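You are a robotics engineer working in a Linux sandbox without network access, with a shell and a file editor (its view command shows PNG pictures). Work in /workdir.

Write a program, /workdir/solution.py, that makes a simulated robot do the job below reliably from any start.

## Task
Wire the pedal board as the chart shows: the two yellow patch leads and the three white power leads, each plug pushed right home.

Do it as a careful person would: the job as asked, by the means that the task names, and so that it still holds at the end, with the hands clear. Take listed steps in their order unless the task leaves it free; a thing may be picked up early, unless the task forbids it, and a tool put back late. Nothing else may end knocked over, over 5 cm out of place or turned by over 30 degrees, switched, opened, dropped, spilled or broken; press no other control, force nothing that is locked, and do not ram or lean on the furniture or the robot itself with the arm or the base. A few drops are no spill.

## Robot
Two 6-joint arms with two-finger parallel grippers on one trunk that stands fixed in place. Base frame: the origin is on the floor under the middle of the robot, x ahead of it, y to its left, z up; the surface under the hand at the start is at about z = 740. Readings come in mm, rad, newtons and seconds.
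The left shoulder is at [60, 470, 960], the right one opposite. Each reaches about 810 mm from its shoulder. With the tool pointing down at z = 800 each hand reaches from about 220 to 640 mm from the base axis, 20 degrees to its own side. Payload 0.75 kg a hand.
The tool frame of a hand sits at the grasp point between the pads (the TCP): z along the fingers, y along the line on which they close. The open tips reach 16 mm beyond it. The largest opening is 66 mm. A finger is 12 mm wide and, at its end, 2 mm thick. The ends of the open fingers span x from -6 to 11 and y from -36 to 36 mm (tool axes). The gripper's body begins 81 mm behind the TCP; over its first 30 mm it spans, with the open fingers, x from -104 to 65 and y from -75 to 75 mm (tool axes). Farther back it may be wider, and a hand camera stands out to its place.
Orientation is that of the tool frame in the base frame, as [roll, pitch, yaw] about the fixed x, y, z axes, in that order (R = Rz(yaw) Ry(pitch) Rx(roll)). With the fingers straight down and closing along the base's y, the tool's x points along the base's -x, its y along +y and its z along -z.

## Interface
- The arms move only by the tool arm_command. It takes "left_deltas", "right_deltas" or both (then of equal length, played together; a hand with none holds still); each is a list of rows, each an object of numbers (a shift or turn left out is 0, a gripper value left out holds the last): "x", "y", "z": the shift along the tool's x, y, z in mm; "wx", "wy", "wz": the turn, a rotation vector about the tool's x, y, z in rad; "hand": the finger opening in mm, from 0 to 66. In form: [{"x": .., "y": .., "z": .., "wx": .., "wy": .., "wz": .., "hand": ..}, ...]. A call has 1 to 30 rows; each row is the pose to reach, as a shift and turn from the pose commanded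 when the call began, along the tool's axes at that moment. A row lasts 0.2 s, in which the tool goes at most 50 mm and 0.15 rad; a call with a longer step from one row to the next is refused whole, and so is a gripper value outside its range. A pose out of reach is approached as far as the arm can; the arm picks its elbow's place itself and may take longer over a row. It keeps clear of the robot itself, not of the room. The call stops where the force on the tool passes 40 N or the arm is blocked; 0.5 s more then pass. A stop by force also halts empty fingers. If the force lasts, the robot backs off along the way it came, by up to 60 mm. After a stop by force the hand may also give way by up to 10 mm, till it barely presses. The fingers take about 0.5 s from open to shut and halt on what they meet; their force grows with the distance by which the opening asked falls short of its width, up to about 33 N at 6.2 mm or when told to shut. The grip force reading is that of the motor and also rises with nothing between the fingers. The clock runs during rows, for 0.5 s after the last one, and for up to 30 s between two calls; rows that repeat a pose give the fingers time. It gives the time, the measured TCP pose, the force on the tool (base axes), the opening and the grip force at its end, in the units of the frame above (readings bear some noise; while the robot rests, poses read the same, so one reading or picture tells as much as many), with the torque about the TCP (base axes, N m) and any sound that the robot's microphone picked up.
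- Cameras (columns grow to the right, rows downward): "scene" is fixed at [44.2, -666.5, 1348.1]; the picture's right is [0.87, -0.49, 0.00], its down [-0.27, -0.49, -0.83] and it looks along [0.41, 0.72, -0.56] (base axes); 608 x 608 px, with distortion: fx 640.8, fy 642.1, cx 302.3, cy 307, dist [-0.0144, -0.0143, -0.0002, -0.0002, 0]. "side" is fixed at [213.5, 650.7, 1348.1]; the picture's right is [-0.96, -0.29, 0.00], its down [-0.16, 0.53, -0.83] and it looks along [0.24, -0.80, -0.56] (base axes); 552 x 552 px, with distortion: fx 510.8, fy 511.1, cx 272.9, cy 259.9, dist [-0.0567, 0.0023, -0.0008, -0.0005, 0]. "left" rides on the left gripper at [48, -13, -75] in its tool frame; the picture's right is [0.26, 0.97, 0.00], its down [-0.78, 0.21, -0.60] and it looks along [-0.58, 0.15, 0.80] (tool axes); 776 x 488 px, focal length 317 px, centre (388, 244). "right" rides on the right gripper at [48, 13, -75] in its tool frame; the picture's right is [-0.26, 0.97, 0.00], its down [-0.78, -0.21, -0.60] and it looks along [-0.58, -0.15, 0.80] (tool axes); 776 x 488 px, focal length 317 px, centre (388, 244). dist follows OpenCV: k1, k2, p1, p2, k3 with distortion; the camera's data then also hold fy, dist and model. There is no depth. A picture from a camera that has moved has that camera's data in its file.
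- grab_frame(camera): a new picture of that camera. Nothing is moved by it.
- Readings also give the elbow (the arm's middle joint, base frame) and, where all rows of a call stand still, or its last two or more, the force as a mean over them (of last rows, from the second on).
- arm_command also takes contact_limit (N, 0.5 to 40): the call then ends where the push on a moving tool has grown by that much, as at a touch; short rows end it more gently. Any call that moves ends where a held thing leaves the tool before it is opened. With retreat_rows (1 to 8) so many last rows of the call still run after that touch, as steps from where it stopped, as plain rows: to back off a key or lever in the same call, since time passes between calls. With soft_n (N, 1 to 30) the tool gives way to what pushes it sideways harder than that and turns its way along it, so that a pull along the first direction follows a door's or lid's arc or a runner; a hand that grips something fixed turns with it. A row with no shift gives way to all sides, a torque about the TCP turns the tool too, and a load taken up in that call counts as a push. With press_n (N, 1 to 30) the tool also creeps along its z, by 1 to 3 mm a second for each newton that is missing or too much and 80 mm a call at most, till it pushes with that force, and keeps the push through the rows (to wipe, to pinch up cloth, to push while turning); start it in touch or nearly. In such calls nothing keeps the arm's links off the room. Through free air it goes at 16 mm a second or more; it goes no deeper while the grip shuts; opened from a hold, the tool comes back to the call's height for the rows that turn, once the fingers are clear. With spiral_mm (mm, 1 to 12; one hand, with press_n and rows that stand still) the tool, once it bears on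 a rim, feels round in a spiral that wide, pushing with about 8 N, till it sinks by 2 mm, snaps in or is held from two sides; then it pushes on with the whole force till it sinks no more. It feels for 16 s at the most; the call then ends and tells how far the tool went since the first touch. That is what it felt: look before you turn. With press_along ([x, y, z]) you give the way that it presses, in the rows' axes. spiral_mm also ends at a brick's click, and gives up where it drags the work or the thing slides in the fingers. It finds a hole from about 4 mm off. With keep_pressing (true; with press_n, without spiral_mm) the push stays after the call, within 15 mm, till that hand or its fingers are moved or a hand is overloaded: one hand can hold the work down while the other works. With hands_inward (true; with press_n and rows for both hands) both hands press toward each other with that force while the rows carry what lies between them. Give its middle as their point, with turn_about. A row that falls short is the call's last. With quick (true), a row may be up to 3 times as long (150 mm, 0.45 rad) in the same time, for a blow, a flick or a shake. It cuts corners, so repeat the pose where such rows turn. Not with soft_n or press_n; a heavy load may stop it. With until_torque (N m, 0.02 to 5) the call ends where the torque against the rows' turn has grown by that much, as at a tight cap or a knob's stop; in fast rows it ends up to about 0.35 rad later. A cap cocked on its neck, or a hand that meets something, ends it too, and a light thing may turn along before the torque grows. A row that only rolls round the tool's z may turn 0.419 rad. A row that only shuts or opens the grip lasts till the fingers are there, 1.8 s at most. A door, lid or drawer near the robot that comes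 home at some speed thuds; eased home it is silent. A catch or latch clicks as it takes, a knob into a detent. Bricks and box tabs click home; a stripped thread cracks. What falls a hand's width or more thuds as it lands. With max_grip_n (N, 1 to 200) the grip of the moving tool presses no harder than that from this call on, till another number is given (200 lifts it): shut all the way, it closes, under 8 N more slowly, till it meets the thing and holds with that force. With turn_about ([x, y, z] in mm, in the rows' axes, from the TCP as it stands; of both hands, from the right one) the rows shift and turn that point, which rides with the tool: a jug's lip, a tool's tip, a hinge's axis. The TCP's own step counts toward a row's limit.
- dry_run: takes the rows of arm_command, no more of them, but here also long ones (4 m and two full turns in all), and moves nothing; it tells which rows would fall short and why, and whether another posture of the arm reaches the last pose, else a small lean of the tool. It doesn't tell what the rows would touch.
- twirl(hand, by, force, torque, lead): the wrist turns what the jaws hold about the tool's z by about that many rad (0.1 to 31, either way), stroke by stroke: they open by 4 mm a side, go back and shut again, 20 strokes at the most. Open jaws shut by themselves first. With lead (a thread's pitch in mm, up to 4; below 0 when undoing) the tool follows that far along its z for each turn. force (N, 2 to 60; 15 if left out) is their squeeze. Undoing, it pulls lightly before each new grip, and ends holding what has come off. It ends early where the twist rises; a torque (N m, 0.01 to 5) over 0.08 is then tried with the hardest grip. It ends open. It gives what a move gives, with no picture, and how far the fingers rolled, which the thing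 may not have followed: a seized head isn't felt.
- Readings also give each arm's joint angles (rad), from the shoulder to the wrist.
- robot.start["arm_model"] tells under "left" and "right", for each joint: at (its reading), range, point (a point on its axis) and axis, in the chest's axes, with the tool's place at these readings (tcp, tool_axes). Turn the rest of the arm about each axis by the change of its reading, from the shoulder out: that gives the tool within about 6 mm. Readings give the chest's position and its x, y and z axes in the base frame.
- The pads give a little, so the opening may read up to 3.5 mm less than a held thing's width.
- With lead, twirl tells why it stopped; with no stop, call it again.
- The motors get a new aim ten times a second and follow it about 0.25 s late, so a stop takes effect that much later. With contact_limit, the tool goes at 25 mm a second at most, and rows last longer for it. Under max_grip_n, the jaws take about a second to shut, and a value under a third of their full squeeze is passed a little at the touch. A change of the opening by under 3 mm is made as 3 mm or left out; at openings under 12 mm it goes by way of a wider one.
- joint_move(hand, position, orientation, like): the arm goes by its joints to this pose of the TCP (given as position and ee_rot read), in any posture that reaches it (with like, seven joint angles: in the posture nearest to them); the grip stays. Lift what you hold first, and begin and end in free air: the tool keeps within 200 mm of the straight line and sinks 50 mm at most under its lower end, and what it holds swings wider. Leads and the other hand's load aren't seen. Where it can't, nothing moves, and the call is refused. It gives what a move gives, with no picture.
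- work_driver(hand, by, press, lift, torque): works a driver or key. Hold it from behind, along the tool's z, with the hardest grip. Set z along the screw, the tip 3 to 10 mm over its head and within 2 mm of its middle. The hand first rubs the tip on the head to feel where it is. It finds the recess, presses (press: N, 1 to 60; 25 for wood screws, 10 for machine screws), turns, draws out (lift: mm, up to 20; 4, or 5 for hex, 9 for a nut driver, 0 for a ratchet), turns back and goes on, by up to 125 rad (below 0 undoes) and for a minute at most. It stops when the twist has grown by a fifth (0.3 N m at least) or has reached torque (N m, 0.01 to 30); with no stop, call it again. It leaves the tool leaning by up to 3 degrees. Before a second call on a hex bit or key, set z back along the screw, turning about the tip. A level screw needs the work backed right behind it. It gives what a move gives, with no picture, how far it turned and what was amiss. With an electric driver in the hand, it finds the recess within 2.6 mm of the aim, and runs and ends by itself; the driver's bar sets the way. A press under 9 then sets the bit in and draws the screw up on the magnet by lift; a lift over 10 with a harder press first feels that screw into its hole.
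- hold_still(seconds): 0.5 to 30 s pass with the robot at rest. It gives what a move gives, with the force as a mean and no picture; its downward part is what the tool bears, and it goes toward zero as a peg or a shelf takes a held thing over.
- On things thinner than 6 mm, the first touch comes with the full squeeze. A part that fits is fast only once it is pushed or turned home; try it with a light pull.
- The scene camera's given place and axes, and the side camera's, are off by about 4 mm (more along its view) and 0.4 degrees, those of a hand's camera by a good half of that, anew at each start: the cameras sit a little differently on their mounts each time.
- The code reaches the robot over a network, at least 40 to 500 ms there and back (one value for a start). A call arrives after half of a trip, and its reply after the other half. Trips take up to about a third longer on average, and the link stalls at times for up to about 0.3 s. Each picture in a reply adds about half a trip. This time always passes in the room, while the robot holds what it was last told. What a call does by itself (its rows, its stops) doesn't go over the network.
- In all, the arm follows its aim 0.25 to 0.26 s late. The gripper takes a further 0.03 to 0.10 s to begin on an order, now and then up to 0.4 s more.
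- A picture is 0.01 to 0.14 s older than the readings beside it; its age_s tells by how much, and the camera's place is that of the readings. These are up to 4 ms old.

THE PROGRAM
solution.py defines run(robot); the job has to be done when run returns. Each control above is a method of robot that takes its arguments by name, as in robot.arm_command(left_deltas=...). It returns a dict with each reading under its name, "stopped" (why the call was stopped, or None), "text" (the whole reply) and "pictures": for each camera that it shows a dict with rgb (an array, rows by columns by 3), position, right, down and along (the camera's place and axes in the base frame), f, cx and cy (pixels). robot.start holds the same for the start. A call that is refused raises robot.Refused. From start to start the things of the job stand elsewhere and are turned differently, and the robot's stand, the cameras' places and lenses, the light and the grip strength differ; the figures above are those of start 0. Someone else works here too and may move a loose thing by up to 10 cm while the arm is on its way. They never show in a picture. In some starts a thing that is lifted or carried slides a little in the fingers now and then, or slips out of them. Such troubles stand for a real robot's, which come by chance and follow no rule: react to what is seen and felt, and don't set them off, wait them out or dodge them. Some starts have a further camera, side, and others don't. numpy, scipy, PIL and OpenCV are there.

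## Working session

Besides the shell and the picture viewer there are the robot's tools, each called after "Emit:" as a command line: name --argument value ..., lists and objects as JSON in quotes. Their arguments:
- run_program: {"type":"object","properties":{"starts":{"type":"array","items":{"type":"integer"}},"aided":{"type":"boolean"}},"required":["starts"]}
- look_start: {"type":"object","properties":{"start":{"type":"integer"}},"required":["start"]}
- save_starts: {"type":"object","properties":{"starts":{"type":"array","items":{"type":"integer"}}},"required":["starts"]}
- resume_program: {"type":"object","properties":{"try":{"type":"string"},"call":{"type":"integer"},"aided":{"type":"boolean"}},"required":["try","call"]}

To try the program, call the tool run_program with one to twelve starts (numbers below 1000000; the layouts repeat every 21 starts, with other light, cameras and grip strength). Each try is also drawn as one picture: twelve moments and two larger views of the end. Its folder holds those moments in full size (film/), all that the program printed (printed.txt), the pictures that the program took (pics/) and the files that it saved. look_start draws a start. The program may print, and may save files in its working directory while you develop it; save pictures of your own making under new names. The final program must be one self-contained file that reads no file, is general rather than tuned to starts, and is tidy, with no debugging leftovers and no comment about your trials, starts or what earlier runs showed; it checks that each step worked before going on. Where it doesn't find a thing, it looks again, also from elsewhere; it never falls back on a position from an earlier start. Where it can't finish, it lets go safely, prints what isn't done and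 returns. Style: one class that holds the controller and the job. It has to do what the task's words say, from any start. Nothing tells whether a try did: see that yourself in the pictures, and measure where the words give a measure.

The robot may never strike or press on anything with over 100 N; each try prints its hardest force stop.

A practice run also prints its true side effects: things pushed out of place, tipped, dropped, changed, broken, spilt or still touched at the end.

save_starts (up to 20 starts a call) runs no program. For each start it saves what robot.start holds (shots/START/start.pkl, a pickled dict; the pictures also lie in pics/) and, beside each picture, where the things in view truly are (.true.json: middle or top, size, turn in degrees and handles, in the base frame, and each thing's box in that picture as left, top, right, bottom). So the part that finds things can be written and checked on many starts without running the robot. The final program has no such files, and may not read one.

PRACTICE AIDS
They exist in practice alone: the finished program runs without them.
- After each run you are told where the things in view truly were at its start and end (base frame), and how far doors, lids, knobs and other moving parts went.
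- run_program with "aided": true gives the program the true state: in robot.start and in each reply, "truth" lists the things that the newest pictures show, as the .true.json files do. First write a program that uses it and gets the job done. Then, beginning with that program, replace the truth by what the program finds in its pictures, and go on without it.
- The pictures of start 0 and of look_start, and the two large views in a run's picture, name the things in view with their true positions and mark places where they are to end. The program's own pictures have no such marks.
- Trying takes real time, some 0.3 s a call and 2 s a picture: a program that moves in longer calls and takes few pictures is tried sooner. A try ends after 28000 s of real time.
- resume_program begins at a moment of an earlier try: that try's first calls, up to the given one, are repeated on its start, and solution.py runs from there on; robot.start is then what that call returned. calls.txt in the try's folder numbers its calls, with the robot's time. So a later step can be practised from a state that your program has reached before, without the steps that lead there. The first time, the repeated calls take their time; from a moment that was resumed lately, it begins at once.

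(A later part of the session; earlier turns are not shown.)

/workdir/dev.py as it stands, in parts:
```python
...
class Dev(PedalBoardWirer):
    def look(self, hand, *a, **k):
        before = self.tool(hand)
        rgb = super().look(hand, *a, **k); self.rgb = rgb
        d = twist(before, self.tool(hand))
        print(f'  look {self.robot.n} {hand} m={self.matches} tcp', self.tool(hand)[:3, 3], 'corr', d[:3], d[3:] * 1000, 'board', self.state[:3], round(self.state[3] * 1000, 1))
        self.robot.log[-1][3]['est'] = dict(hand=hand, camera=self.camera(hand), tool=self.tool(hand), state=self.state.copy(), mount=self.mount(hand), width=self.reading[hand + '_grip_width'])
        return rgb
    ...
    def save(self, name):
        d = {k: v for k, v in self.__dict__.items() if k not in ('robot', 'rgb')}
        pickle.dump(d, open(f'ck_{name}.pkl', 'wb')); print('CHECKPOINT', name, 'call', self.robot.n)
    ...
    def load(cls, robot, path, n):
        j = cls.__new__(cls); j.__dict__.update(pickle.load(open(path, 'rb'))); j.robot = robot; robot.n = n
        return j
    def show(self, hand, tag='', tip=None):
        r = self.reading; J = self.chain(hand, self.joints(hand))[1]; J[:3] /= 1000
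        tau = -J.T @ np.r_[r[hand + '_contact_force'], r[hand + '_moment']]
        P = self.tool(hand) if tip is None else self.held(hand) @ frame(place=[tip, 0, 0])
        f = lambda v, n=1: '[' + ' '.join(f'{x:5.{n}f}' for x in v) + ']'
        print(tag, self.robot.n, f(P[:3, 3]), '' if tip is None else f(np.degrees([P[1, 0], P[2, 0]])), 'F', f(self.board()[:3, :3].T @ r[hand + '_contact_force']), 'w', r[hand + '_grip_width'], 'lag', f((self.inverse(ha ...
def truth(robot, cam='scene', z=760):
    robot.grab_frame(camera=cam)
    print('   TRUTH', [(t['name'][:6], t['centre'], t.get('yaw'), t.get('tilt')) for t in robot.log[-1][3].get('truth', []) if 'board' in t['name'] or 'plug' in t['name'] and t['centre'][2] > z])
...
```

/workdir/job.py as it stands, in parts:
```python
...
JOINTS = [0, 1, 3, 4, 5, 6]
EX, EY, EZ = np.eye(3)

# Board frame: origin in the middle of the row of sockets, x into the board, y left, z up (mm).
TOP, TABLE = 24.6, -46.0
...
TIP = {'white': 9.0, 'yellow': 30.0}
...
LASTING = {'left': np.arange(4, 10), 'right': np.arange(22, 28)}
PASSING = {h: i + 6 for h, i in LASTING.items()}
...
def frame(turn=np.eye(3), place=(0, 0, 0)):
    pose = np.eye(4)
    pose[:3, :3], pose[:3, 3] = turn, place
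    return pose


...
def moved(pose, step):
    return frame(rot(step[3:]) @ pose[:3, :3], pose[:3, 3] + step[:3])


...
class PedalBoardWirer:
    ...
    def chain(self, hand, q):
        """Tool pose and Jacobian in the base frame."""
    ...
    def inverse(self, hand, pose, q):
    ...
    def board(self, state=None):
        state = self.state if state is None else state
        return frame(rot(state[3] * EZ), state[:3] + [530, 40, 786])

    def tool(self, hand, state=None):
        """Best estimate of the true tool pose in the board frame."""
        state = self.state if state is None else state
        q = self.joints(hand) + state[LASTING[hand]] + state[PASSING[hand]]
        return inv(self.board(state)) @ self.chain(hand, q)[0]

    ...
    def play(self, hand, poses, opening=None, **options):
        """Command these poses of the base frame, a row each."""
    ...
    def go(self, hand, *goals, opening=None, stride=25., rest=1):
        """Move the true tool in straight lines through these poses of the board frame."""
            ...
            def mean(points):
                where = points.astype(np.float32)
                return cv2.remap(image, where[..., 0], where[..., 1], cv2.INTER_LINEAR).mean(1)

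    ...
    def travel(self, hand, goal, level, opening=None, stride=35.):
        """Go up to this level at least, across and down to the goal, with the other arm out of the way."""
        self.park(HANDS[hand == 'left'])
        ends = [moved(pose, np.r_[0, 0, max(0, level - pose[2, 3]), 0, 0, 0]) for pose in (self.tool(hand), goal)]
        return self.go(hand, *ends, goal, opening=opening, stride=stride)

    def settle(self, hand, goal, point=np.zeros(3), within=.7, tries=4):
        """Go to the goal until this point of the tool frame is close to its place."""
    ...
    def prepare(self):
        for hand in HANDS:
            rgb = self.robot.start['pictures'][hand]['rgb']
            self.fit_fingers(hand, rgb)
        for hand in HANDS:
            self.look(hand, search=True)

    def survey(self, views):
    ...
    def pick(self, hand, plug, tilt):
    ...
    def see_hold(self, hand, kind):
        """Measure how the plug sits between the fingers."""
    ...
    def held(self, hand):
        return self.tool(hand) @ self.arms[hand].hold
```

```bash
cd /workdir; cat runs/015*/printed.txt
```

```text
free 28 [-12.8 193.9  -0.2] [  0.2   0.2] F [  3.2  -3.0  -2.3] w 9.6 lag [   -0   -22     9    -4    -5    -2] tau [ -0.2  -0.5   0.9   0.1   0.4  -0.0]
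free 29 [-14.2 193.7  10.2] [ -0.1  -0.1] F [  2.9  -3.3  -2.3] w 9.6 lag [   -5   -19     8    -4     3     2] tau [ -0.5  -0.5   0.9   0.1   0.7  -0.0]
free 30 [-14.5 195.1   0.1] [ -0.1  -0.1] F [  0.1   0.2   0.9] w 9.6 lag [   -4     8     4    -9    -3     7] tau [  0.2   0.4   0.2   0.0  -0.1  -0.0]
free 31 [-13.2 204.0   0.6] [ -0.0   0.1] F [  2.3  -3.8  -2.5] w 9.6 lag [   -4   -20     9    -9    -4     7] tau [ -0.8  -0.6   0.9   0.0   0.6  -0.1]
free 32 [-14.4 195.9  -0.9] [  0.1  -0.2] F [ -2.0   2.9   0.9] w 9.6 lag [    1     7    -1   -10    -1     9] tau [  0.5  -0.0  -1.0  -0.1  -0.4   0.1]
free 33 [ -9.2 195.6  -0.9] [  0.1  -0.4] F [ -3.2   2.5   0.7] w 9.6 lag [   -3     8    -2   -21    -4    17] tau [  0.1  -0.3  -1.3  -0.2  -0.5   0.0]
[1.  0.4 1. ]
x -1 38 [ -1.6 194.8  -0.4] [  0.1  -0.0] F [ -2.9   3.4   1.6] w 9.6 lag [    4     7    -5    -5     4     1] tau [  0.6   0.1  -1.1  -0.1  -0.6   0.0]
x 1 39 [ -0.1 194.4  -0.5] [  0.2  -0.0] F [ -2.1   2.7   0.4] w 9.6 lag [   -5     7    -5    -6     1     2] tau [  0.5  -0.3  -1.1  -0.1  -0.4   0.0]
x 2 40 [ -0.1 194.5  -0.4] [  0.3  -0.1] F [ -7.0   4.9   5.1] w 9.6 lag [   -7     9    -8    -5    -1    -5] tau [ -0.1   1.4  -1.5  -0.3  -0.9  -0.0]
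F  2 41 [ -0.1 194.5  -0.5] [  0.7  -0.3] F [ -8.4   4.6   6.1] w 9.6 lag [  -12     7    -3   -11     1    -0] tau [ -0.6   1.8  -1.5  -0.3  -0.9   0.0]
F  4 42 [ -0.0 194.6  -0.6] [  0.8  -0.6] F [ -9.0   3.3   5.5] w 9.6 lag [  -21     6    -3   -22    -1    18] tau [ -1.3   1.5  -1.5  -0.3  -0.7   0.0]
F  6 43 [  1.6 195.1  -0.1] [  0.9  -0.8] F [ -5.5   0.6   1.5] w 9.6 lag [  -28     5    -4   -16     3    10] tau [ -1.5   0.1  -1.1  -0.3  -0.1   0.1]
F  8 44 [  2.7 195.2  -0.3] [  1.1  -1.0] F [ -7.9   0.4   1.6] w 9.6 lag [  -39     3    -5   -19     2     9] tau [ -2.3  -0.2  -1.8  -0.6  -0.0  -0.0]
F 10 45 [  3.7 195.4  -0.4] [  1.1  -1.1] F [ -9.2  -0.9  -0.2] w 9.6 lag [  -50     2    -8   -15     1    10] tau [ -3.4  -1.1  -2.3  -0.6   0.3   0.1]
F 10 46 [  4.0 195.4  -0.3] [  1.1  -1.1] F [ -9.7   0.6   0.2] w 9.6 lag [  -52     4   -10   -11     0     4] tau [ -2.9  -1.2  -2.7  -0.7  -0.0   0.1]
F 12 47 [  4.6 195.3  -0.1] [  1.2  -1.3] F [-11.6  -0.0   1.0] w 9.6 lag [  -60     3    -9   -24     2    12] tau [ -3.6  -0.9  -2.8  -1.0   0.1  -0.0]
F 12 48 [  5.0 195.3  -0.2] [  1.3  -1.7] F [-13.0   1.7   1.7] w 9.6 lag [  -60     3    -9   -28     1    16] tau [ -3.4  -0.8  -3.4  -0.9  -0.2   0.1]
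F 14 49 [  5.7 195.3  -0.2] [  1.4  -1.7] F [-14.6  -0.5   1.3] w 9.6 lag [  -70     2   -13   -15     2     1] tau [ -4.7  -1.1  -3.4  -1.1   0.1   0.0]
F 14 50 [  9.3 195.6  -0.5] [  1.5  -1.7] F [-10.5  -0.8  -2.7] w 9.6 lag [  -65    -3    -5   -17     4     7] tau [ -3.8  -2.6  -3.4  -1.0   0.4   0.1]
F 16 51 [  9.5 195.6  -0.6] [  1.4  -1.9] F [-17.8   0.7   2.6] w 9.6 lag [  -81     2   -14   -22     0    11] tau [ -5.3  -0.8  -4.2  -1.1  -0.2   0.1]
F 16 52 [  9.7 195.6  -0.7] [  1.3  -2.0] F [-18.6   1.3   5.4] w 9.6 lag [  -81     2   -15   -20     0     9] tau [ -5.3   0.6  -3.6  -1.0  -0.2   0.1]
   TRUTH [('white ', [513.0, 162.0, 787.0], 91.0, 88), ('pedal ', [581.0, -33.0, 782.0], -90.0, 0)]
  look 54 left m=3 tcp [-16.9 194.9  12.7] corr [ 0.2 -0.5  0.6] [-3.2 -0.1  0.7] board [ -0.8 -71.7   6.2] -1.1
   fit white [ 18.3  -0.1 -11.7] [0.1 1. ] 0.75
F  8 55 [  9.8 195.0  -0.1] [  1.6  -1.6] F [-14.1   3.5   5.0] w 9.6 lag [  -41     5    -8   -18    -0     8] tau [ -3.0   0.7  -3.0  -0.7  -0.6   0.1]
F  0 56 [  9.7 194.9   0.1] [  1.8  -1.6] F [ -4.3   2.9   5.9] w 9.6 lag [   -3     7    -3    -1    -2    -3] tau [  0.0   2.4  -0.0   0.0  -0.7  -0.0]
x 2 57 [  1.8 194.8   0.3] [  0.3  -0.1] F [  1.8  -3.8  -1.9] w 9.6 lag [    0   -19     8   -11    -0     2] tau [ -1.1  -0.3   0.9  -0.0   0.8  -0.0]
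x 0 58 [ -0.2 195.2   0.2] [  0.2  -0.0] F [  3.3  -3.3  -2.9] w 9.6 lag [    0   -19     7   -10    -1     1] tau [ -0.4  -0.8   0.9   0.0   0.7  -0.1]
x -2 59 [ -1.0 195.6   0.4] [  0.2  -0.0] F [  4.0  -4.1  -3.4] w 9.6 lag [    3   -20    10   -13    -3     7] tau [ -0.4  -0.9   1.1   0.1   0.7  -0.1]
x -4 60 [ -3.5 195.3   0.5] [ -0.0   0.0] F [  3.1  -3.9  -2.5] w 9.6 lag [    2   -19     9   -11    -3     8] tau [ -0.7  -0.6   1.0   0.1   0.7  -0.0]
x -6 61 [ -6.2 195.4  -0.3] [  0.1   0.0] F [  3.4  -3.1  -2.5] w 9.6 lag [    1   -19     7    -6    -3    -0] tau [ -0.2  -0.6   0.9   0.1   0.5  -0.0]
real 48 calls 61
```

```bash
cd /workdir; python3 - <<'E'
s=open('job.py').read()
s=s.replace("""EX, EY, EZ = np.eye(3)
""","""EX, EY, EZ = np.eye(3)
STIFFNESS = np.array([65, 400, 330, 100, 150, 30.])  # N m a rad
""")
s+='''
    def force(self, hand):
        return self.board()[:3, :3].T @ self.reading[hand + '_contact_force']

    def press(self, hand, push, lead=0., rows=3):
        """Square the held plug up where it is and load the joints so that it pushes with this force (N)."""
        arm, plug = self.arms[hand], self.held(hand)
        error = self.state[LASTING[hand]] + self.state[PASSING[hand]]
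        mouth = plug[:3, 3] - plug[:3, 0] * plug[0, 3]
        goal = self.board() @ frame(place=np.r_[plug[0, 3] + lead, mouth[1:]]) @ inv(arm.hold)
        q = self.inverse(hand, goal, arm.q + error)[0] - error
        jac = self.chain(hand, q)[1]
        push = self.board()[:3, :3] @ push
        torque = jac.T @ np.r_[push, np.cross(goal[:3, :3] @ arm.hold[:3, 3], push)] / 1000
        way = np.linalg.solve(jac, np.r_[self.board()[:3, 0], 0, 0, 0])
        lag = np.r_[np.where(way > 0, arm.lag[1], arm.lag[0])[:3], arm.lag.mean(0)[3:]]
        aim, arm.aim = arm.aim, q + lag + torque / STIFFNESS
        steps = np.minimum(np.arange(1, rows + 2) / rows, 1)
        return self.play(hand, [self.chain(hand, aim + (arm.aim - aim) * t)[0] for t in steps])
'''
open('job.py','w').write(s)
E
cat > e11.py <<'E'
def experiment(robot):
    j = Dev(robot); h = 'left'; T = np.radians(40); arm = j.arms[h]
    j.prepare()
    P = j.survey([200, 70])
    p = P[2]; j.plugs = P
    print(j.pick(h, p, T)); j.show(h)
    y = 155; tip = TIP[p.kind]
    at = lambda x, dy=0, dz=0: frame(place=[x - tip, y + dy, dz]) @ inv(arm.hold)
    j.travel(h, at(-15, 0, 30), 45, stride=15); j.see_hold(h, p.kind)
    j.go(h, at(-14, 0, -4), stride=10); j.see_hold(h, p.kind)
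    point = (arm.hold @ [tip, 0, 0, 1])[:3]
    print(j.settle(h, at(-5), point)); j.look(h)
    j.save('pre')
    print(j.settle(h, at(-3), point))
    for x in (0, 3, 6, 9):
        j.go(h, at(x), stride=5); j.show(h, f'x {x}', tip)
    j.save('in')
    for F in (2, 4, 4, 6, 6, 8, 8, 10, 10, 10, 12, 12, 12, 14, 14, 14, 16, 16, 16, 18, 18):
        j.press(h, F * EX); j.show(h, f'F {F:2d}', tip)
    j.see_hold(h, p.kind); truth(robot)
E
cat job.py dev.py e11.py > solution.py
```

```text
(no output)
```

Emit:
run_program --starts '[0]' --aided true

```text
start 0: the program ran to its end; ended at 75 s after 53 calls; force stops 0; side effects: pb lead1 a is still touched; picture: runs/016_start0/film.png
truly, at the start (base frame, mm): yellow patch lead middle [341.0, 82.0, 743.0]; yellow patch plug middle [450.0, 112.0, 747.0], turned 93.0 degrees; yellow patch plug middle [453.0, 64.0, 747.0], turned 93.0 degrees; yellow patch lead middle [357.0, -93.0, 743.0]; yellow patch plug middle [469.0, -107.0, 747.0], turned 70.0 degrees; yellow patch plug middle [453.0, -152.0, 747.0], turned 70.0 degrees; white power lead middle [346.0, 178.0, 742.0]; white power plug middle [456.0, 205.0, 745.0], turned 92.0 degrees; white power plug middle [457.0, 157.0, 745.0], turned 92.0 degrees; white power lead middle [342.0, 14.0, 742.0]; white power plug middle [455.0, 22.0, 745.0], turned 82.0 degrees; white power plug middle [448.0, -25.0, 745.0], turned 82.0 degrees; white power lead middle [311.0, -277.0, 742.0]; white power plug middle [418.0, -241.0, 745.0], turned 96.0 degrees; white power plug middle [423.0, -289.0, 745.0], turned 96.0 degrees; red-tipped pole piece middle [380.0, 355.0, 754.0], turned -90.0 degrees
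truly, at the end (base frame, mm): yellow patch lead middle [397.0, 121.0, 756.0]; yellow patch plug middle [523.0, 122.0, 786.0], turned 90.0 degrees; yellow patch plug middle [470.0, 44.0, 747.0], turned 67.0 degrees; yellow patch lead middle [357.0, -93.0, 743.0]; yellow patch plug middle [469.0, -107.0, 747.0], turned 70.0 degrees; yellow patch plug middle [453.0, -152.0, 747.0], turned 70.0 degrees; white power lead middle [346.0, 178.0, 742.0]; white power plug middle [456.0, 205.0, 745.0], turned 92.0 degrees; white power plug middle [457.0, 157.0, 746.0], turned 92.0 degrees; white power lead middle [342.0, 14.0, 742.0]; white power plug middle [455.0, 22.0, 745.0], turned 82.0 degrees; white power plug middle [448.0, -25.0, 745.0], turned 82.0 degrees; white power lead middle [311.0, -277.0, 742.0]; white power plug middle [418.0, -241.0, 745.0], turned 96.0 degrees; white power plug middle [423.0, -289.0, 745.0], turned 96.0 degrees; pedal board middle [581.0, -33.0, 782.0], turned -90.0 degrees
truly, parts that move: brown flat box left front ear turns from 90 (shut) to 0 (open) degrees: -0 at the start, -0 to -0 on the way, -0 at the end
 4     6] tau [ -2.2  -1.0  -2.3  -0.6  -0.1   0.1]
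F 10 38 [ 18.9 155.3  -0.4] [  0.1   0.1] F [-12.2   3.3   2.6] w 12.6 lag [  -56     3    -9   -12     1     2] tau [ -2.9  -0.3  -2.9  -0.9  -0.5   0.0]
F 10 39 [ 19.1 155.4  -0.5] [  0.2   0.0] F [-13.7   3.2   3.3] w 12.6 lag [  -57     5   -11   -12     0    -2] tau [ -3.5  -0.0  -3.0  -0.9  -0.5   0.1]
F 10 40 [ 19.6 155.3  -0.5] [  0.2  -0.1] F [-15.0   3.4   4.2] w 12.6 lag [  -57     5    -9   -18     0     5] tau [ -3.8   0.3  -3.0  -1.0  -0.5   0.0]
F 12 41 [ 20.0 155.3  -0.5] [  0.4  -0.2] F [-13.8   0.4   3.8] w 12.6 lag [  -67     5   -11   -24     3     3] tau [ -4.7   0.5  -2.2  -1.0   0.0  -0.0]
F 12 42 [ 20.1 155.3  -0.6] [  0.4  -0.2] F [-15.4   2.5   3.0] w 12.6 lag [  -67     5   -12   -23     2     1] tau [ -4.4  -0.3  -3.3  -1.1  -0.4   0.0]
F 12 43 [ 20.2 155.2  -0.8] [  0.4  -0.2] F [-15.7   2.6   2.9] w 12.6 lag [  -67     5   -12   -23     3     1] tau [ -4.4  -0.4  -3.5  -1.2  -0.4  -0.0]
F 14 44 [ 20.4 155.3  -0.8] [  0.5  -0.2] F [-16.6   1.3   3.5] w 12.6 lag [  -78     5   -14   -24     3    -1] tau [ -5.3  -0.1  -3.2  -1.3  -0.1  -0.0]
F 14 45 [ 22.3 155.5  -0.7] [ -0.1   0.0] F [-11.6  -1.0   0.9] w 12.6 lag [  -75     4   -13   -17     7     6] tau [ -4.6  -0.8  -2.3  -1.0   0.3   0.0]
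F 14 46 [ 24.7 155.7  -0.7] [ -0.1   0.1] F [-11.5   0.3   1.0] w 12.6 lag [  -75     2   -11   -14     7     4] tau [ -4.0  -0.8  -2.5  -0.9   0.1   0.1]
F 16 47 [ 27.8 155.7  -0.5] [ -0.1  -0.1] F [-10.9  -1.7   0.1] w 12.6 lag [  -84     1    -8   -28     6    18] tau [ -4.7  -1.0  -2.2  -1.0   0.5   0.0]
F 16 48 [ 30.4 155.6  -0.5] [ -0.1  -0.1] F [-13.1  -1.6  -0.3] w 12.6 lag [  -85     1   -10   -25     7    13] tau [ -5.5  -1.5  -2.8  -1.1   0.5   0.1]
F 16 49 [ 30.6 155.5  -0.7] [  0.1  -0.3] F [-22.5   3.7   5.3] w 12.6 lag [  -88     4   -14   -30     3    12] tau [ -6.4   0.1  -4.5  -1.5  -0.6   0.0]
F 18 50 [ 30.7 155.6  -0.8] [  0.2  -0.3] F [-23.8   2.5   5.1] w 12.6 lag [  -99     4   -17   -31     3     8] tau [ -7.3  -0.1  -4.7  -1.8  -0.4  -0.0]
F 18 51 [ 30.7 155.6  -0.9] [  0.3  -0.3] F [-24.0   3.2   5.4] w 12.6 lag [  -99     4   -16   -31     2     6] tau [ -7.1   0.0  -4.7  -1.8  -0.5  -0.0]
  look 52 left m=4 tcp [-17.9 155.1  10.7] corr [-0.1 -0.5  0.9] [-1.3 -0.9 -0. ] board [ -1.1 -70.    4.1] 2.6
   fit yellow [ 19.   -0.1 -10.2] [0.1 1.3] 0.73
   TRUTH [('yellow', [523.0, 122.0, 786.0], 90.0, 90), ('pedal ', [581.0, -33.0, 782.0], -90.0, 0)]
real 84 calls 53
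```

```bash
cd /workdir; sed -n 5,22p runs/016*/printed.txt
```

```text
  look 9 left m=5 tcp [-87.6 146.1  26. ] corr [ 2.1  3.  -0.1] [ 3.1  5.1 10.9] board [ -0.8 -70.    2.9] 2.3
   fit yellow [-71.8 144.5 -39.3] [3.6 0.5] 0.91
  look 11 left m=4 tcp [-89.8 142.9  -6.2] corr [0.1 0.1 0.1] [ 0.   0.2 -0.2] board [ -0.9 -69.8   2.7] 3.0
   fit yellow [-72.  144.5 -39.2] [3.8 0.1] 1.0
True
 14 [-90.5 142.3 -28.2]  F [ -0.8   1.8   1.2] w 12.6 lag [    3     7     5    -1    -4     4] tau [  0.4   0.2  -0.5  -0.1  -0.4  -0.0]
  look 16 left m=8 tcp [-63.7 156.9  41. ] corr [-0.4 -0.1 -0.2] [-0.3 -1.6 -2.1] board [ -1.  -70.1   4.1] 3.3
   fit yellow [ 18.7  -0.2 -10.3] [-0.1  0.2] 0.75
  look 18 left m=2 tcp [-63.6 155.8   4.8] corr [0. 0. 0.] [0. 0. 0.] board [ -1.  -70.1   4.1] 3.3
   fit yellow [ 18.6  -0.2 -10.1] [-0.3  0.9] 0.7
[ 0.3  0.  -0.8]
  look 23 left m=0 tcp [-53.1 155.1   9.7] corr [0. 0. 0.] [0. 0. 0.] board [ -1.  -70.1   4.1] 3.3
CHECKPOINT pre call 23
[-0.1 -0.1 -0.6]
x 0 27 [ -1.1 156.5  -2.0] [  0.2  -0.3] F [ -1.3   2.4   1.4] w 12.6 lag [   -3     7    -3    -6    -2     5] tau [  0.5   0.3  -0.6   0.0  -0.5   0.0]
x 3 28 [  3.1 154.8   0.2] [ -0.2   0.1] F [ -2.6   1.7   1.6] w 12.6 lag [   -3     8    -4    -2    -1     1] tau [ -0.1   0.3  -0.6  -0.1  -0.4  -0.0]
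x 6 29 [  5.6 154.9  -0.6] [ -0.1  -0.1] F [ -2.9   3.4   2.3] w 12.6 lag [   -3     8    -5    -1     1     1] tau [  0.4   0.5  -0.9  -0.1  -0.7   0.0]
x 9 30 [  8.2 155.1  -0.4] [  0.1  -0.1] F [ -3.4   3.6   1.5] w 12.6 lag [   -3     9    -6    -2     3    -2] tau [  0.3   0.1  -1.2  -0.2  -0.6   0.0]
```

```bash
cd /workdir; sed -n 23,30p runs/016*/printed.txt
```

```text
CHECKPOINT in call 30
F  2 31 [  9.6 155.1  -0.3] [  0.1  -0.1] F [ -4.3   2.3   1.5] w 12.6 lag [  -12     6    -1   -11    -1    11] tau [ -0.6   0.1  -1.1  -0.2  -0.3   0.1]
F  4 32 [ 10.7 155.2  -0.5] [  0.1  -0.1] F [ -5.4   3.2   1.2] w 12.6 lag [  -22     6    -6   -10     4     4] tau [ -0.6  -0.3  -1.7  -0.4  -0.5   0.0]
F  4 33 [ 11.0 155.2  -0.6] [  0.0  -0.1] F [ -6.1   2.0   1.4] w 12.6 lag [  -23     8    -8    -8     4     2] tau [ -1.3  -0.1  -1.5  -0.5  -0.3  -0.0]
F  6 34 [ 11.8 155.2  -0.5] [ -0.2   0.0] F [ -7.3   2.4   2.3] w 12.6 lag [  -34     6    -8    -8     2     7] tau [ -1.6   0.2  -1.6  -0.5  -0.3   0.0]
F  6 35 [ 12.0 155.3  -0.5] [ -0.2   0.0] F [ -8.8   2.8   1.9] w 12.6 lag [  -35     7   -10    -7     2     4] tau [ -2.0  -0.2  -2.2  -0.6  -0.3   0.0]
F  8 36 [ 15.2 155.3  -0.3] [ -0.1  -0.0] F [ -5.6  -0.2   0.3] w 12.6 lag [  -40     3    -3   -15     6    13] tau [ -2.2  -0.4  -1.1  -0.5   0.3   0.1]
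F  8 37 [ 17.7 155.2  -0.3] [ -0.0   0.1] F [ -8.1   1.9   0.1] w 12.6 lag [  -43     2    -5   -10     4     6] tau [ -2.2  -1.0  -2.3  -0.6  -0.1   0.1]
```

```bash
cd /workdir; cat > e12.py <<'E'
def experiment(robot):
    j = Dev.load(robot, CK, N); h = 'left'; arm = j.arms[h]; tip = TIP[KIND]
    at = lambda x, dy=0, dz=0: frame(place=[x - tip, Y + dy, dz]) @ inv(arm.hold)
    where = lambda: (j.held(h) @ [tip, 0, 0, 1])[:3] - [0, Y, 0]
    for k, (dy, dz) in enumerate([(0, 0)] + [(r * np.cos(a), r * np.sin(a)) for r in (1.2, 2, 2.8) for a in np.arange(6) * np.pi / 3 + r]):
        out = []
        for x in (-9, -6, -3, -1, 1):
            j.go(h, at(x, dy, dz), stride=5); out.append(where())
        for F in (3, 5, 7):
            j.press(h, F * EX, rows=2); out.append(where())
        print(np.array([dy, dz]), *out[2:], 'F', j.force(h))
        j.press(h, 0 * EX); j.go(h, moved(j.tool(h), np.r_[-5, 0, 0, 0, 0, 0]), stride=5)
        if k % 6 == 0: j.go(h, at(-10)); j.see_hold(h, KIND)
E
(cat job.py dev.py; echo "CK, N, KIND, Y = '/workdir/runs/014_start0/ck_pre.pkl', 27, 'white', 195"; cat e12.py) > solution.py
```

```text
(no output)
```

Emit:
resume_program --try "014_start0" --call 27 --aided true

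```text
start 0: the program ran to its end; ended at 280 s after 198 calls; force stops 0; side effects: pb lead3 a is still touched; picture: runs/017_start0/film.png
truly, at the start (base frame, mm): yellow patch lead middle [341.0, 82.0, 743.0]; yellow patch plug middle [450.0, 112.0, 747.0], turned 93.0 degrees; yellow patch plug middle [453.0, 64.0, 747.0], turned 93.0 degrees; yellow patch lead middle [357.0, -93.0, 743.0]; yellow patch plug middle [469.0, -107.0, 747.0], turned 70.0 degrees; yellow patch plug middle [453.0, -152.0, 747.0], turned 70.0 degrees; white power lead middle [346.0, 178.0, 742.0]; white power plug middle [456.0, 205.0, 745.0], turned 92.0 degrees; white power plug middle [457.0, 157.0, 745.0], turned 92.0 degrees; white power lead middle [342.0, 14.0, 742.0]; white power plug middle [455.0, 22.0, 745.0], turned 82.0 degrees; white power plug middle [448.0, -25.0, 745.0], turned 82.0 degrees; white power lead middle [311.0, -277.0, 742.0]; white power plug middle [418.0, -241.0, 745.0], turned 96.0 degrees; white power plug middle [423.0, -289.0, 745.0], turned 96.0 degrees; red-tipped pole piece middle [380.0, 355.0, 754.0], turned -90.0 degrees
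truly, at the end (base frame, mm): yellow patch lead middle [341.0, 82.0, 743.0]; yellow patch plug middle [450.0, 112.0, 747.0], turned 93.0 degrees; yellow patch plug middle [453.0, 64.0, 747.0], turned 93.0 degrees; yellow patch lead middle [357.0, -93.0, 743.0]; yellow patch plug middle [469.0, -107.0, 747.0], turned 70.0 degrees; yellow patch plug middle [453.0, -152.0, 747.0], turned 70.0 degrees; white power lead middle [380.0, 161.0, 752.0]; white power plug middle [494.0, 163.0, 787.0], turned 89.0 degrees; white power plug middle [478.0, 149.0, 746.0], turned 104.0 degrees; white power lead middle [342.0, 14.0, 742.0]; white power plug middle [455.0, 22.0, 745.0], turned 82.0 degrees; white power plug middle [448.0, -25.0, 745.0], turned 82.0 degrees; white power lead middle [311.0, -277.0, 742.0]; white power plug middle [418.0, -241.0, 745.0], turned 96.0 degrees; white power plug middle [423.0, -289.0, 745.0], turned 96.0 degrees; blue-tipped pole piece middle [416.0, 355.0, 754.0], turned -90.0 degrees
 [ 3.2  0.2 -0.1] F [-9.3  1.1  1.5]
[-0.4 -1.1] [-2.9 -0.8 -1.1] [-1.6 -0.5 -0.6] [ 0.6 -0.7 -1.4] [ 2.1 -0.2 -1. ] [ 3.1  0.2 -0.9] [ 3.6  0.1 -1.1] F [-8.9  1.8  1.6]
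[ 0.8 -0.9] [-3.5  0.4 -1.3] [-1.3  0.5 -0.9] [ 0.6  0.1 -0.6] [ 1.7  0.2 -0.9] [ 2.4  0.2 -1. ] [ 3.5  0.2 -0.9] F [-8.9  2.6 -0.1]
[1.2 0.2] [-3.1  1.3  1. ] [-0.3  2.1  0. ] [ 0.2  1.2 -0.6] [ 0.9  0.1 -0.8] [ 1.8  0.2 -1. ] [ 3.2  0.3 -0.8] F [-7.5  1.3 -0.3]
  look 101 left m=4 tcp [-36.8 193.8  12.3] corr [ 0.2 -0.1 -0. ] [-0.1 -0.9 -0.4] board [ -0.4 -72.    7.2] -1.9
   fit white [ 18.3  -0.1 -11.1] [0.1 3.3] 0.73
[-0.8  1.8] [-3.  -0.6  1.4] [-0.8 -1.4  1.8] [-0.  -0.5  1.3] [0.6 0.8 0.5] [1.1 0.4 0.5] [3.  0.7 0.4] F [-6.7  1.5  0. ]
[-2.   0.2] [-3.1 -2.5  0.2] [-1.8 -2.7  0.5] [ 0.6 -2.2 -0.1] [2.6 0.2 0.1] [3.9 0.3 0.2] [5.  0.1 0.2] F [-9.1  2.6  2. ]
[-1.2 -1.6] [-1.9 -1.7 -0.4] [-1.6 -0.6 -1.8] [ 1.  -1.7 -0.4] [ 2.3 -0.1 -0.1] [ 3.1  0.2 -0.2] [ 3.8  0.4 -0.1] F [-7.4  1.7  0.7]
[ 0.8 -1.8] [-3.3  0.2 -1.8] [-1.1  0.9 -1.7] [ 0.2  0.7 -1.4] [ 1.   0.4 -0.9] [ 1.6  0.2 -0.7] [ 2.6  0.6 -0.5] F [-7.9  0.6 -0.9]
[ 2.  -0.2] [-3.2  2.   0.3] [-1.2  2.8 -0.5] [ 0.3  1.  -0. ] [1.9 2.2 0.1] [2.2 2.  0.1] [ 1.8  0.8 -0.6] F [-7.  -0.3  0.1]
[1.2 1.6] [-2.9  0.7  2.3] [-1.5  0.6  1.6] [0.4 1.  2.3] [1.4 1.7 1.8] [1.9 1.2 0.8] [ 2.5  0.9 -0. ] F [-8.1 -0.6 -0.3]
  look 163 left m=4 tcp [-36.2 195.4  12.6] corr [-0.1 -0.2 -0.1] [ 0.1 -0.9 -1. ] board [ -0.2 -72.1   7.6] -1.9
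   fit white [ 17.6  -0.2 -11. ] [-0.   2.9] 0.75
[-2.6  0.9] [-2.3 -1.7  0.4] [-1.  -3.8  1.6] [ 0.5 -3.5  1.9] [ 0.6 -3.7  1.6] [ 0.6 -4.   1.2] [ 0.7 -4.1  1.1] F [-15.    4.4   3.6]
[-2.1 -1.8] [-3.9 -2.3 -2.4] [-0.4 -4.6 -0.9] [-0.3 -2.8 -2.7] [ 0.8 -2.9 -2.3] [ 0.9 -2.8 -2.4] [ 0.9 -2.9 -2.5] F [-10.3   2.9   2.9]
[ 0.5 -2.8] [-3.2  0.  -2.8] [-1.4  0.7 -2.2] [ 0.3 -0.5 -1.9] [ 2.3  0.  -1.1] [ 3.4  0.2 -0.9] [ 3.6  0.2 -1. ] F [-12.    1.5  -0.1]
[ 2.6 -0.9] [-3.4  1.4 -0.5] [-1.2  2.1 -0.5] [ 0.7  2.1 -0.7] [ 1.   2.7 -1. ] [ 1.3  2.3 -0.9] [ 2.   1.6 -0.4] F [-8.2  0.4  0.8]
[2.1 1.8] [-3.3  2.5  1.4] [-1.4  1.6  1.7] [0.4 2.  2.4] [0.8 1.9 2.3] [0.9 1.9 2.3] [0.9 1.8 2.1] F [-8.9  1.3  2.4]
[-0.5  2.8] [-2.2  0.1  4.6] [-1.  -1.2  3.3] [ 0.9 -1.3  3.2] [ 1.  -1.5  2.9] [ 1.1 -1.6  2.8] [ 1.1 -1.5  2.7] F [-12.2   4.    3.6]
  look 225 left m=4 tcp [-35.5 196.1  12.2] corr [ 0.   0.2 -0. ] [-0.7 -0.6  1. ] board [ -0.  -72.2   8.1] -2.1
   fit white [ 17.5  -0.1 -10.4] [0.1 5.6] 0.73
real 316 calls 225
```

```bash
cd /workdir; cat runs/017*/printed.txt; (cat job.py dev.py; echo "CK, N, KIND, Y = '/workdir/runs/016_start0/ck_pre.pkl', 23, 'yellow', 155"; cat e12.py; echo "    print('\n'*2000)") > solution.py
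```

```text
[0 0] [-3.6  0.8 -1.3] [-1.6  0.6 -1. ] [-0.1 -0.2 -0.4] [1.1 0.1 0.1] [1.8 0.2 0.1] [ 2.7  0.3 -0. ] F [-7.8  0.7  0.8]
  look 39 left m=4 tcp [-36.1 196.1  12.1] corr [0.3 0.1 0.1] [-0.6 -1.3  0.6] board [ -0.5 -71.9   6.8] -2.0
   fit white [ 18.4  -0.1 -11.7] [0.1 0.7] 0.75
[0.4 1.1] [-3.  1. -0.] [-1.1  0.8  0.5] [0.3 0.2 0.1] [1.5 0.4 0.3] [2.6 0.1 0.1] [3.4 0.3 0.1] F [-7.8  2.2  1.2]
[-0.8  0.9] [-3.8 -1.   1. ] [-1.4 -0.7  1.2] [ 0.8 -0.6  1.7] [1.4 0.2 0.8] [2.  0.4 1.2] [2.3 0.5 1.1] F [-6.4 -0.3 -1.6]
[-1.2 -0.2] [-4.6 -0.5 -0.3] [-1.1 -0.8  0.5] [ 0.4 -1.  -0.4] [ 1.9 -0.1 -0. ] [ 2.5  0.2 -0. ] [ 3.2  0.2 -0.1] F [-9.3  1.1  1.5]
[-0.4 -1.1] [-2.9 -0.8 -1.1] [-1.6 -0.5 -0.6] [ 0.6 -0.7 -1.4] [ 2.1 -0.2 -1. ] [ 3.1  0.2 -0.9] [ 3.6  0.1 -1.1] F [-8.9  1.8  1.6]
[ 0.8 -0.9] [-3.5  0.4 -1.3] [-1.3  0.5 -0.9] [ 0.6  0.1 -0.6] [ 1.7  0.2 -0.9] [ 2.4  0.2 -1. ] [ 3.5  0.2 -0.9] F [-8.9  2.6 -0.1]
[1.2 0.2] [-3.1  1.3  1. ] [-0.3  2.1  0. ] [ 0.2  1.2 -0.6] [ 0.9  0.1 -0.8] [ 1.8  0.2 -1. ] [ 3.2  0.3 -0.8] F [-7.5  1.3 -0.3]
  look 101 left m=4 tcp [-36.8 193.8  12.3] corr [ 0.2 -0.1 -0. ] [-0.1 -0.9 -0.4] board [ -0.4 -72.    7.2] -1.9
   fit white [ 18.3  -0.1 -11.1] [0.1 3.3] 0.73
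[-0.8  1.8] [-3.  -0.6  1.4] [-0.8 -1.4  1.8] [-0.  -0.5  1.3] [0.6 0.8 0.5] [1.1 0.4 0.5] [3.  0.7 0.4] F [-6.7  1.5  0. ]
[-2.   0.2] [-3.1 -2.5  0.2] [-1.8 -2.7  0.5] [ 0.6 -2.2 -0.1] [2.6 0.2 0.1] [3.9 0.3 0.2] [5.  0.1 0.2] F [-9.1  2.6  2. ]
[-1.2 -1.6] [-1.9 -1.7 -0.4] [-1.6 -0.6 -1.8] [ 1.  -1.7 -0.4] [ 2.3 -0.1 -0.1] [ 3.1  0.2 -0.2] [ 3.8  0.4 -0.1] F [-7.4  1.7  0.7]
[ 0.8 -1.8] [-3.3  0.2 -1.8] [-1.1  0.9 -1.7] [ 0.2  0.7 -1.4] [ 1.   0.4 -0.9] [ 1.6  0.2 -0.7] [ 2.6  0.6 -0.5] F [-7.9  0.6 -0.9]
[ 2.  -0.2] [-3.2  2.   0.3] [-1.2  2.8 -0.5] [ 0.3  1.  -0. ] [1.9 2.2 0.1] [2.2 2.  0.1] [ 1.8  0.8 -0.6] F [-7.  -0.3  0.1]
[1.2 1.6] [-2.9  0.7  2.3] [-1.5  0.6  1.6] [0.4 1.  2.3] [1.4 1.7 1.8] [1.9 1.2 0.8] [ 2.5  0.9 -0. ] F [-8.1 -0.6 -0.3]
  look 163 left m=4 tcp [-36.2 195.4  12.6] corr [-0.1 -0.2 -0.1] [ 0.1 -0.9 -1. ] board [ -0.2 -72.1   7.6] -1.9
   fit white [ 17.6  -0.2 -11. ] [-0.   2.9] 0.75
[-2.6  0.9] [-2.3 -1.7  0.4] [-1.  -3.8  1.6] [ 0.5 -3.5  1.9] [ 0.6 -3.7  1.6] [ 0.6 -4.   1.2] [ 0.7 -4.1  1.1] F [-15.    4.4   3.6]
[-2.1 -1.8] [-3.9 -2.3 -2.4] [-0.4 -4.6 -0.9] [-0.3 -2.8 -2.7] [ 0.8 -2.9 -2.3] [ 0.9 -2.8 -2.4] [ 0.9 -2.9 -2.5] F [-10.3   2.9   2.9]
[ 0.5 -2.8] [-3.2  0.  -2.8] [-1.4  0.7 -2.2] [ 0.3 -0.5 -1.9] [ 2.3  0.  -1.1] [ 3.4  0.2 -0.9] [ 3.6  0.2 -1. ] F [-12.    1.5  -0.1]
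[ 2.6 -0.9] [-3.4  1.4 -0.5] [-1.2  2.1 -0.5] [ 0.7  2.1 -0.7] [ 1.   2.7 -1. ] [ 1.3  2.3 -0.9] [ 2.   1.6 -0.4] F [-8.2  0.4  0.8]
[2.1 1.8] [-3.3  2.5  1.4] [-1.4  1.6  1.7] [0.4 2.  2.4] [0.8 1.9 2.3] [0.9 1.9 2.3] [0.9 1.8 2.1] F [-8.9  1.3  2.4]
[-0.5  2.8] [-2.2  0.1  4.6] [-1.  -1.2  3.3] [ 0.9 -1.3  3.2] [ 1.  -1.5  2.9] [ 1.1 -1.6  2.8] [ 1.1 -1.5  2.7] F [-12.2   4.    3.6]
  look 225 left m=4 tcp [-35.5 196.1  12.2] corr [ 0.   0.2 -0. ] [-0.7 -0.6  1. ] board [ -0.  -72.2   8.1] -2.1
   fit white [ 17.5  -0.1 -10.4] [0.1 5.6] 0.73
real 316 calls 225
```

Emit:
resume_program --try "016_start0" --call 23 --aided true

```text
start 0: the program ran to its end; ended at 270 s after 198 calls; force stops 0; side effects: pb lead1 a is still touched; picture: runs/018_start0/film.png
truly, at the start (base frame, mm): yellow patch lead middle [341.0, 82.0, 743.0]; yellow patch plug middle [450.0, 112.0, 747.0], turned 93.0 degrees; yellow patch plug middle [453.0, 64.0, 747.0], turned 93.0 degrees; yellow patch lead middle [357.0, -93.0, 743.0]; yellow patch plug middle [469.0, -107.0, 747.0], turned 70.0 degrees; yellow patch plug middle [453.0, -152.0, 747.0], turned 70.0 degrees; white power lead middle [346.0, 178.0, 742.0]; white power plug middle [456.0, 205.0, 745.0], turned 92.0 degrees; white power plug middle [457.0, 157.0, 745.0], turned 92.0 degrees; white power lead middle [342.0, 14.0, 742.0]; white power plug middle [455.0, 22.0, 745.0], turned 82.0 degrees; white power plug middle [448.0, -25.0, 745.0], turned 82.0 degrees; white power lead middle [311.0, -277.0, 742.0]; white power plug middle [418.0, -241.0, 745.0], turned 96.0 degrees; white power plug middle [423.0, -289.0, 745.0], turned 96.0 degrees; red-tipped pole piece middle [380.0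, 355.0, 754.0], turned -90.0 degrees
truly, at the end (base frame, mm): yellow patch lead middle [367.0, 114.0, 755.0]; yellow patch plug middle [483.0, 123.0, 786.0], turned 90.0 degrees; yellow patch plug middle [463.0, 54.0, 747.0], turned 74.0 degrees; yellow patch lead middle [357.0, -93.0, 743.0]; yellow patch plug middle [469.0, -107.0, 747.0], turned 70.0 degrees; yellow patch plug middle [453.0, -152.0, 747.0], turned 70.0 degrees; white power lead middle [346.0, 178.0, 742.0]; white power plug middle [456.0, 205.0, 745.0], turned 92.0 degrees; white power plug middle [457.0, 157.0, 746.0], turned 92.0 degrees; white power lead middle [342.0, 14.0, 742.0]; white power plug middle [455.0, 22.0, 745.0], turned 82.0 degrees; white power plug middle [448.0, -25.0, 745.0], turned 82.0 degrees; white power lead middle [311.0, -277.0, 742.0]; white power plug middle [418.0, -241.0, 745.0], turned 96.0 degrees; white power plug middle [423.0, -289.0, 745.0], turned 96.0 degrees; pedal board middle [581.0, -33.0, 782.0], turned -90.0 degrees
truly, parts that move: brown flat box left front ear turns from 90 (shut) to 0 (open) degrees: -0 at the start, -0 to -0 on the way, -0 at the end
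0.7] [ 2.1  2.2 -0. ] [2.5 1.5 0.1] [3.4 1.3 0.3] F [-7.6  1.1  0. ]
[2.1 1.8] [-3.7  1.9  1.8] [-0.6  0.5  2. ] [1.3 0.4 3.2] [2.2 0.6 2.1] [2.9 0.8 1.2] [4.1 0.8 0.3] F [-6.3  1.  -0.7]
[-0.5  2.8] [-3.6  0.4  2.2] [-1.5 -0.7  2.4] [ 0.9 -1.   3.5] [ 1.4 -0.8  2.7] [ 2.1 -0.2  2.1] [3.2 0.3 0.7] F [-8.1  1.   0.3]
  look 221 left m=3 tcp [-58.1 155.5  10.8] corr [ 0.1 -0.1  0.1] [-0.8 -0.2  0.4] board [ -1.  -70.1   4.1] 3.3
   fit yellow [ 19.1  -0.1 -10.3] [0.1 1.1] 0.77
































































































































































































































































































































































































































































































































































































































































































































































































































































































































































































































































































































































































































































































































































































































































































































































































































































































































































































































































































































































































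
















































































real 522 calls 221
```

```bash
cd /workdir; grep -v '^$' runs/018*/printed.txt
```

```text
[0 0] [-4.   1.  -1.4] [-1.   0.2 -0.8] [ 0.6  0.2 -0.6] [3.1 0.3 0.2] [ 4.9  0.4 -0.3] [ 7.3  0.5 -0.3] F [-5.1  0.4 -0.3]
  look 35 left m=3 tcp [-57.5 154.2  11.3] corr [0.3 0.1 0.4] [ 0.  -0.6  0.1] board [ -1.  -70.1   4. ] 3.2
   fit yellow [ 18.8  -0.1 -10.1] [-0.   1.2] 0.82
[0.4 1.1] [-3.3  0.5  0.6] [-1.2 -0.7  0.6] [ 0.5  1.5 -0. ] [2.4 1.4 0.7] [2.9 0.9 0.2] [5.  0.7 0.4] F [-5.2  0.3  0.5]
[-0.8  0.9] [-2.6  0.1  1. ] [-1.4 -0.5  1.2] [ 1.1 -0.8  1.4] [2.5 0.6 1.2] [3.5 0.3 0.6] [4.2 0.4 0.4] F [-5.5  0.2 -1. ]
[-1.2 -0.2] [-3.7 -0.9  0. ] [-1.3 -1.4  0.5] [ 0.7 -0.2  0.8] [3.3 0.6 0.7] [5.1 0.3 0.6] [7.1 0.4 0.6] F [-4.9  0.  -2.4]
[-0.4 -1.1] [-3.1  0.1 -1.4] [-0.7 -0.1 -1.1] [ 0.2 -0.3 -0.8] [ 2.9  0.9 -0.3] [4.8 0.5 0.4] [6.5 0.6 0.4] F [-5.8  0.2 -1.3]
[ 0.8 -0.9] [-2.5  1.1 -0.7] [-0.9  0.1 -0.4] [ 0.2  0.6 -0.4] [2.4 1.3 0.5] [3.5 0.8 0.6] [4.8 0.5 0.4] F [-5.3 -0.1 -1.8]
[1.2 0.2] [-4.5  1.7  1.2] [-0.8  0.5  2.4] [0.1 0.1 1.6] [2.  0.9 1.7] [2.4 0.9 1.3] [3.4 0.7 0.8] F [-6.2  0.  -0.3]
  look 97 left m=3 tcp [-59.1 155.4  10.8] corr [ 0.3  0.1 -0.1] [-0.6  0.   1.2] board [ -1.  -70.1   4.1] 3.3
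   fit yellow [ 19.1  -0.1 -10.2] [0. 1.] 0.73
[-0.8  1.8] [-4.4 -1.2  0.6] [-1.4 -2.5  2.9] [1.  0.  1.6] [2.3 0.8 1.5] [2.5 0.7 1.3] [3.1 0.9 0.9] F [-6.6 -1.3 -1.4]
[-2.   0.2] [-2.7 -2.7  1. ] [-1.  -2.9  1.4] [ 0.9 -1.9  0.7] [3.7 0.2 0.5] [5.4 0.7 0.4] [8.4 0.7 0.4] F [-4.1 -1.7 -2.3]
[-1.2 -1.6] [-3.4 -1.3 -1.8] [-1.1 -0.2 -1.8] [-0.1 -2.  -1.2] [ 4.   0.7 -0.3] [5.9 0.8 0.3] [7.3 0.8 0.4] F [-5.1 -0.1 -1.9]
[ 0.8 -1.8] [-4.  2. -2.] [-0.9  1.5 -1.7] [ 0.7  1.7 -1.4] [ 3.1  1.5 -0.3] [4.1 0.9 0.2] [5.2 0.9 0.4] F [-5.1  0.6 -1.4]
[ 2.  -0.2] [-3.2  2.3  0.6] [-0.1  1.7  0.6] [1.3 2.3 0.7] [2.3 2.3 0.9] [2.9 1.3 0.6] [3.8 0.8 0.2] F [-6.2 -0.3 -1.2]
[1.2 1.6] [-3.2  1.   1.8] [-0.7  1.4  1.6] [0.3 1.1 1.7] [1.9 2.1 1.7] [2.5 1.  1.6] [3.  0.6 1.2] F [-7.6  1.4 -1.3]
  look 159 left m=3 tcp [-58.9 155.3  11.1] corr [-0.1 -0.1  0. ] [ 0.9 -0.2 -1.2] board [ -1.  -70.1   4.1] 3.2
   fit yellow [ 19.1  -0.  -10.3] [0.1 1. ] 0.75
[-2.6  0.9] [-2.7 -3.4  1.1] [-0.7 -4.1  1. ] [ 0.9 -4.   1.5] [ 1.  -3.9  1.4] [ 1.  -3.9  1.3] [ 1.1 -3.9  1.3] F [-11.5   3.1   3. ]
[-2.1 -1.8] [-3.3 -3.6 -1.6] [-0.5 -3.  -1.9] [ 1.4 -2.5 -1.2] [ 1.5 -2.5 -1.3] [ 1.5 -2.5 -1.3] [ 1.5 -2.4 -1.4] F [-11.9   3.7   2.9]
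[ 0.5 -2.8] [-2.8  0.9 -3.1] [-1.5  1.5 -3.1] [ 0.2  0.8 -3.6] [ 1.4  1.3 -3.5] [ 1.4  1.3 -3.6] [ 1.5  1.3 -3.7] F [-12.4   2.2   2.6]
[ 2.6 -0.9] [-3.7  2.1 -0.3] [-1.4  2.5 -1.2] [ 0.5  2.3 -0.7] [ 2.1  2.2 -0. ] [2.5 1.5 0.1] [3.4 1.3 0.3] F [-7.6  1.1  0. ]
[2.1 1.8] [-3.7  1.9  1.8] [-0.6  0.5  2. ] [1.3 0.4 3.2] [2.2 0.6 2.1] [2.9 0.8 1.2] [4.1 0.8 0.3] F [-6.3  1.  -0.7]
[-0.5  2.8] [-3.6  0.4  2.2] [-1.5 -0.7  2.4] [ 0.9 -1.   3.5] [ 1.4 -0.8  2.7] [ 2.1 -0.2  2.1] [3.2 0.3 0.7] F [-8.1  1.   0.3]
  look 221 left m=3 tcp [-58.1 155.5  10.8] corr [ 0.1 -0.1  0.1] [-0.8 -0.2  0.4] board [ -1.  -70.1   4.1] 3.3
   fit yellow [ 19.1  -0.1 -10.3] [0.1 1.1] 0.77
real 522 calls 221
```

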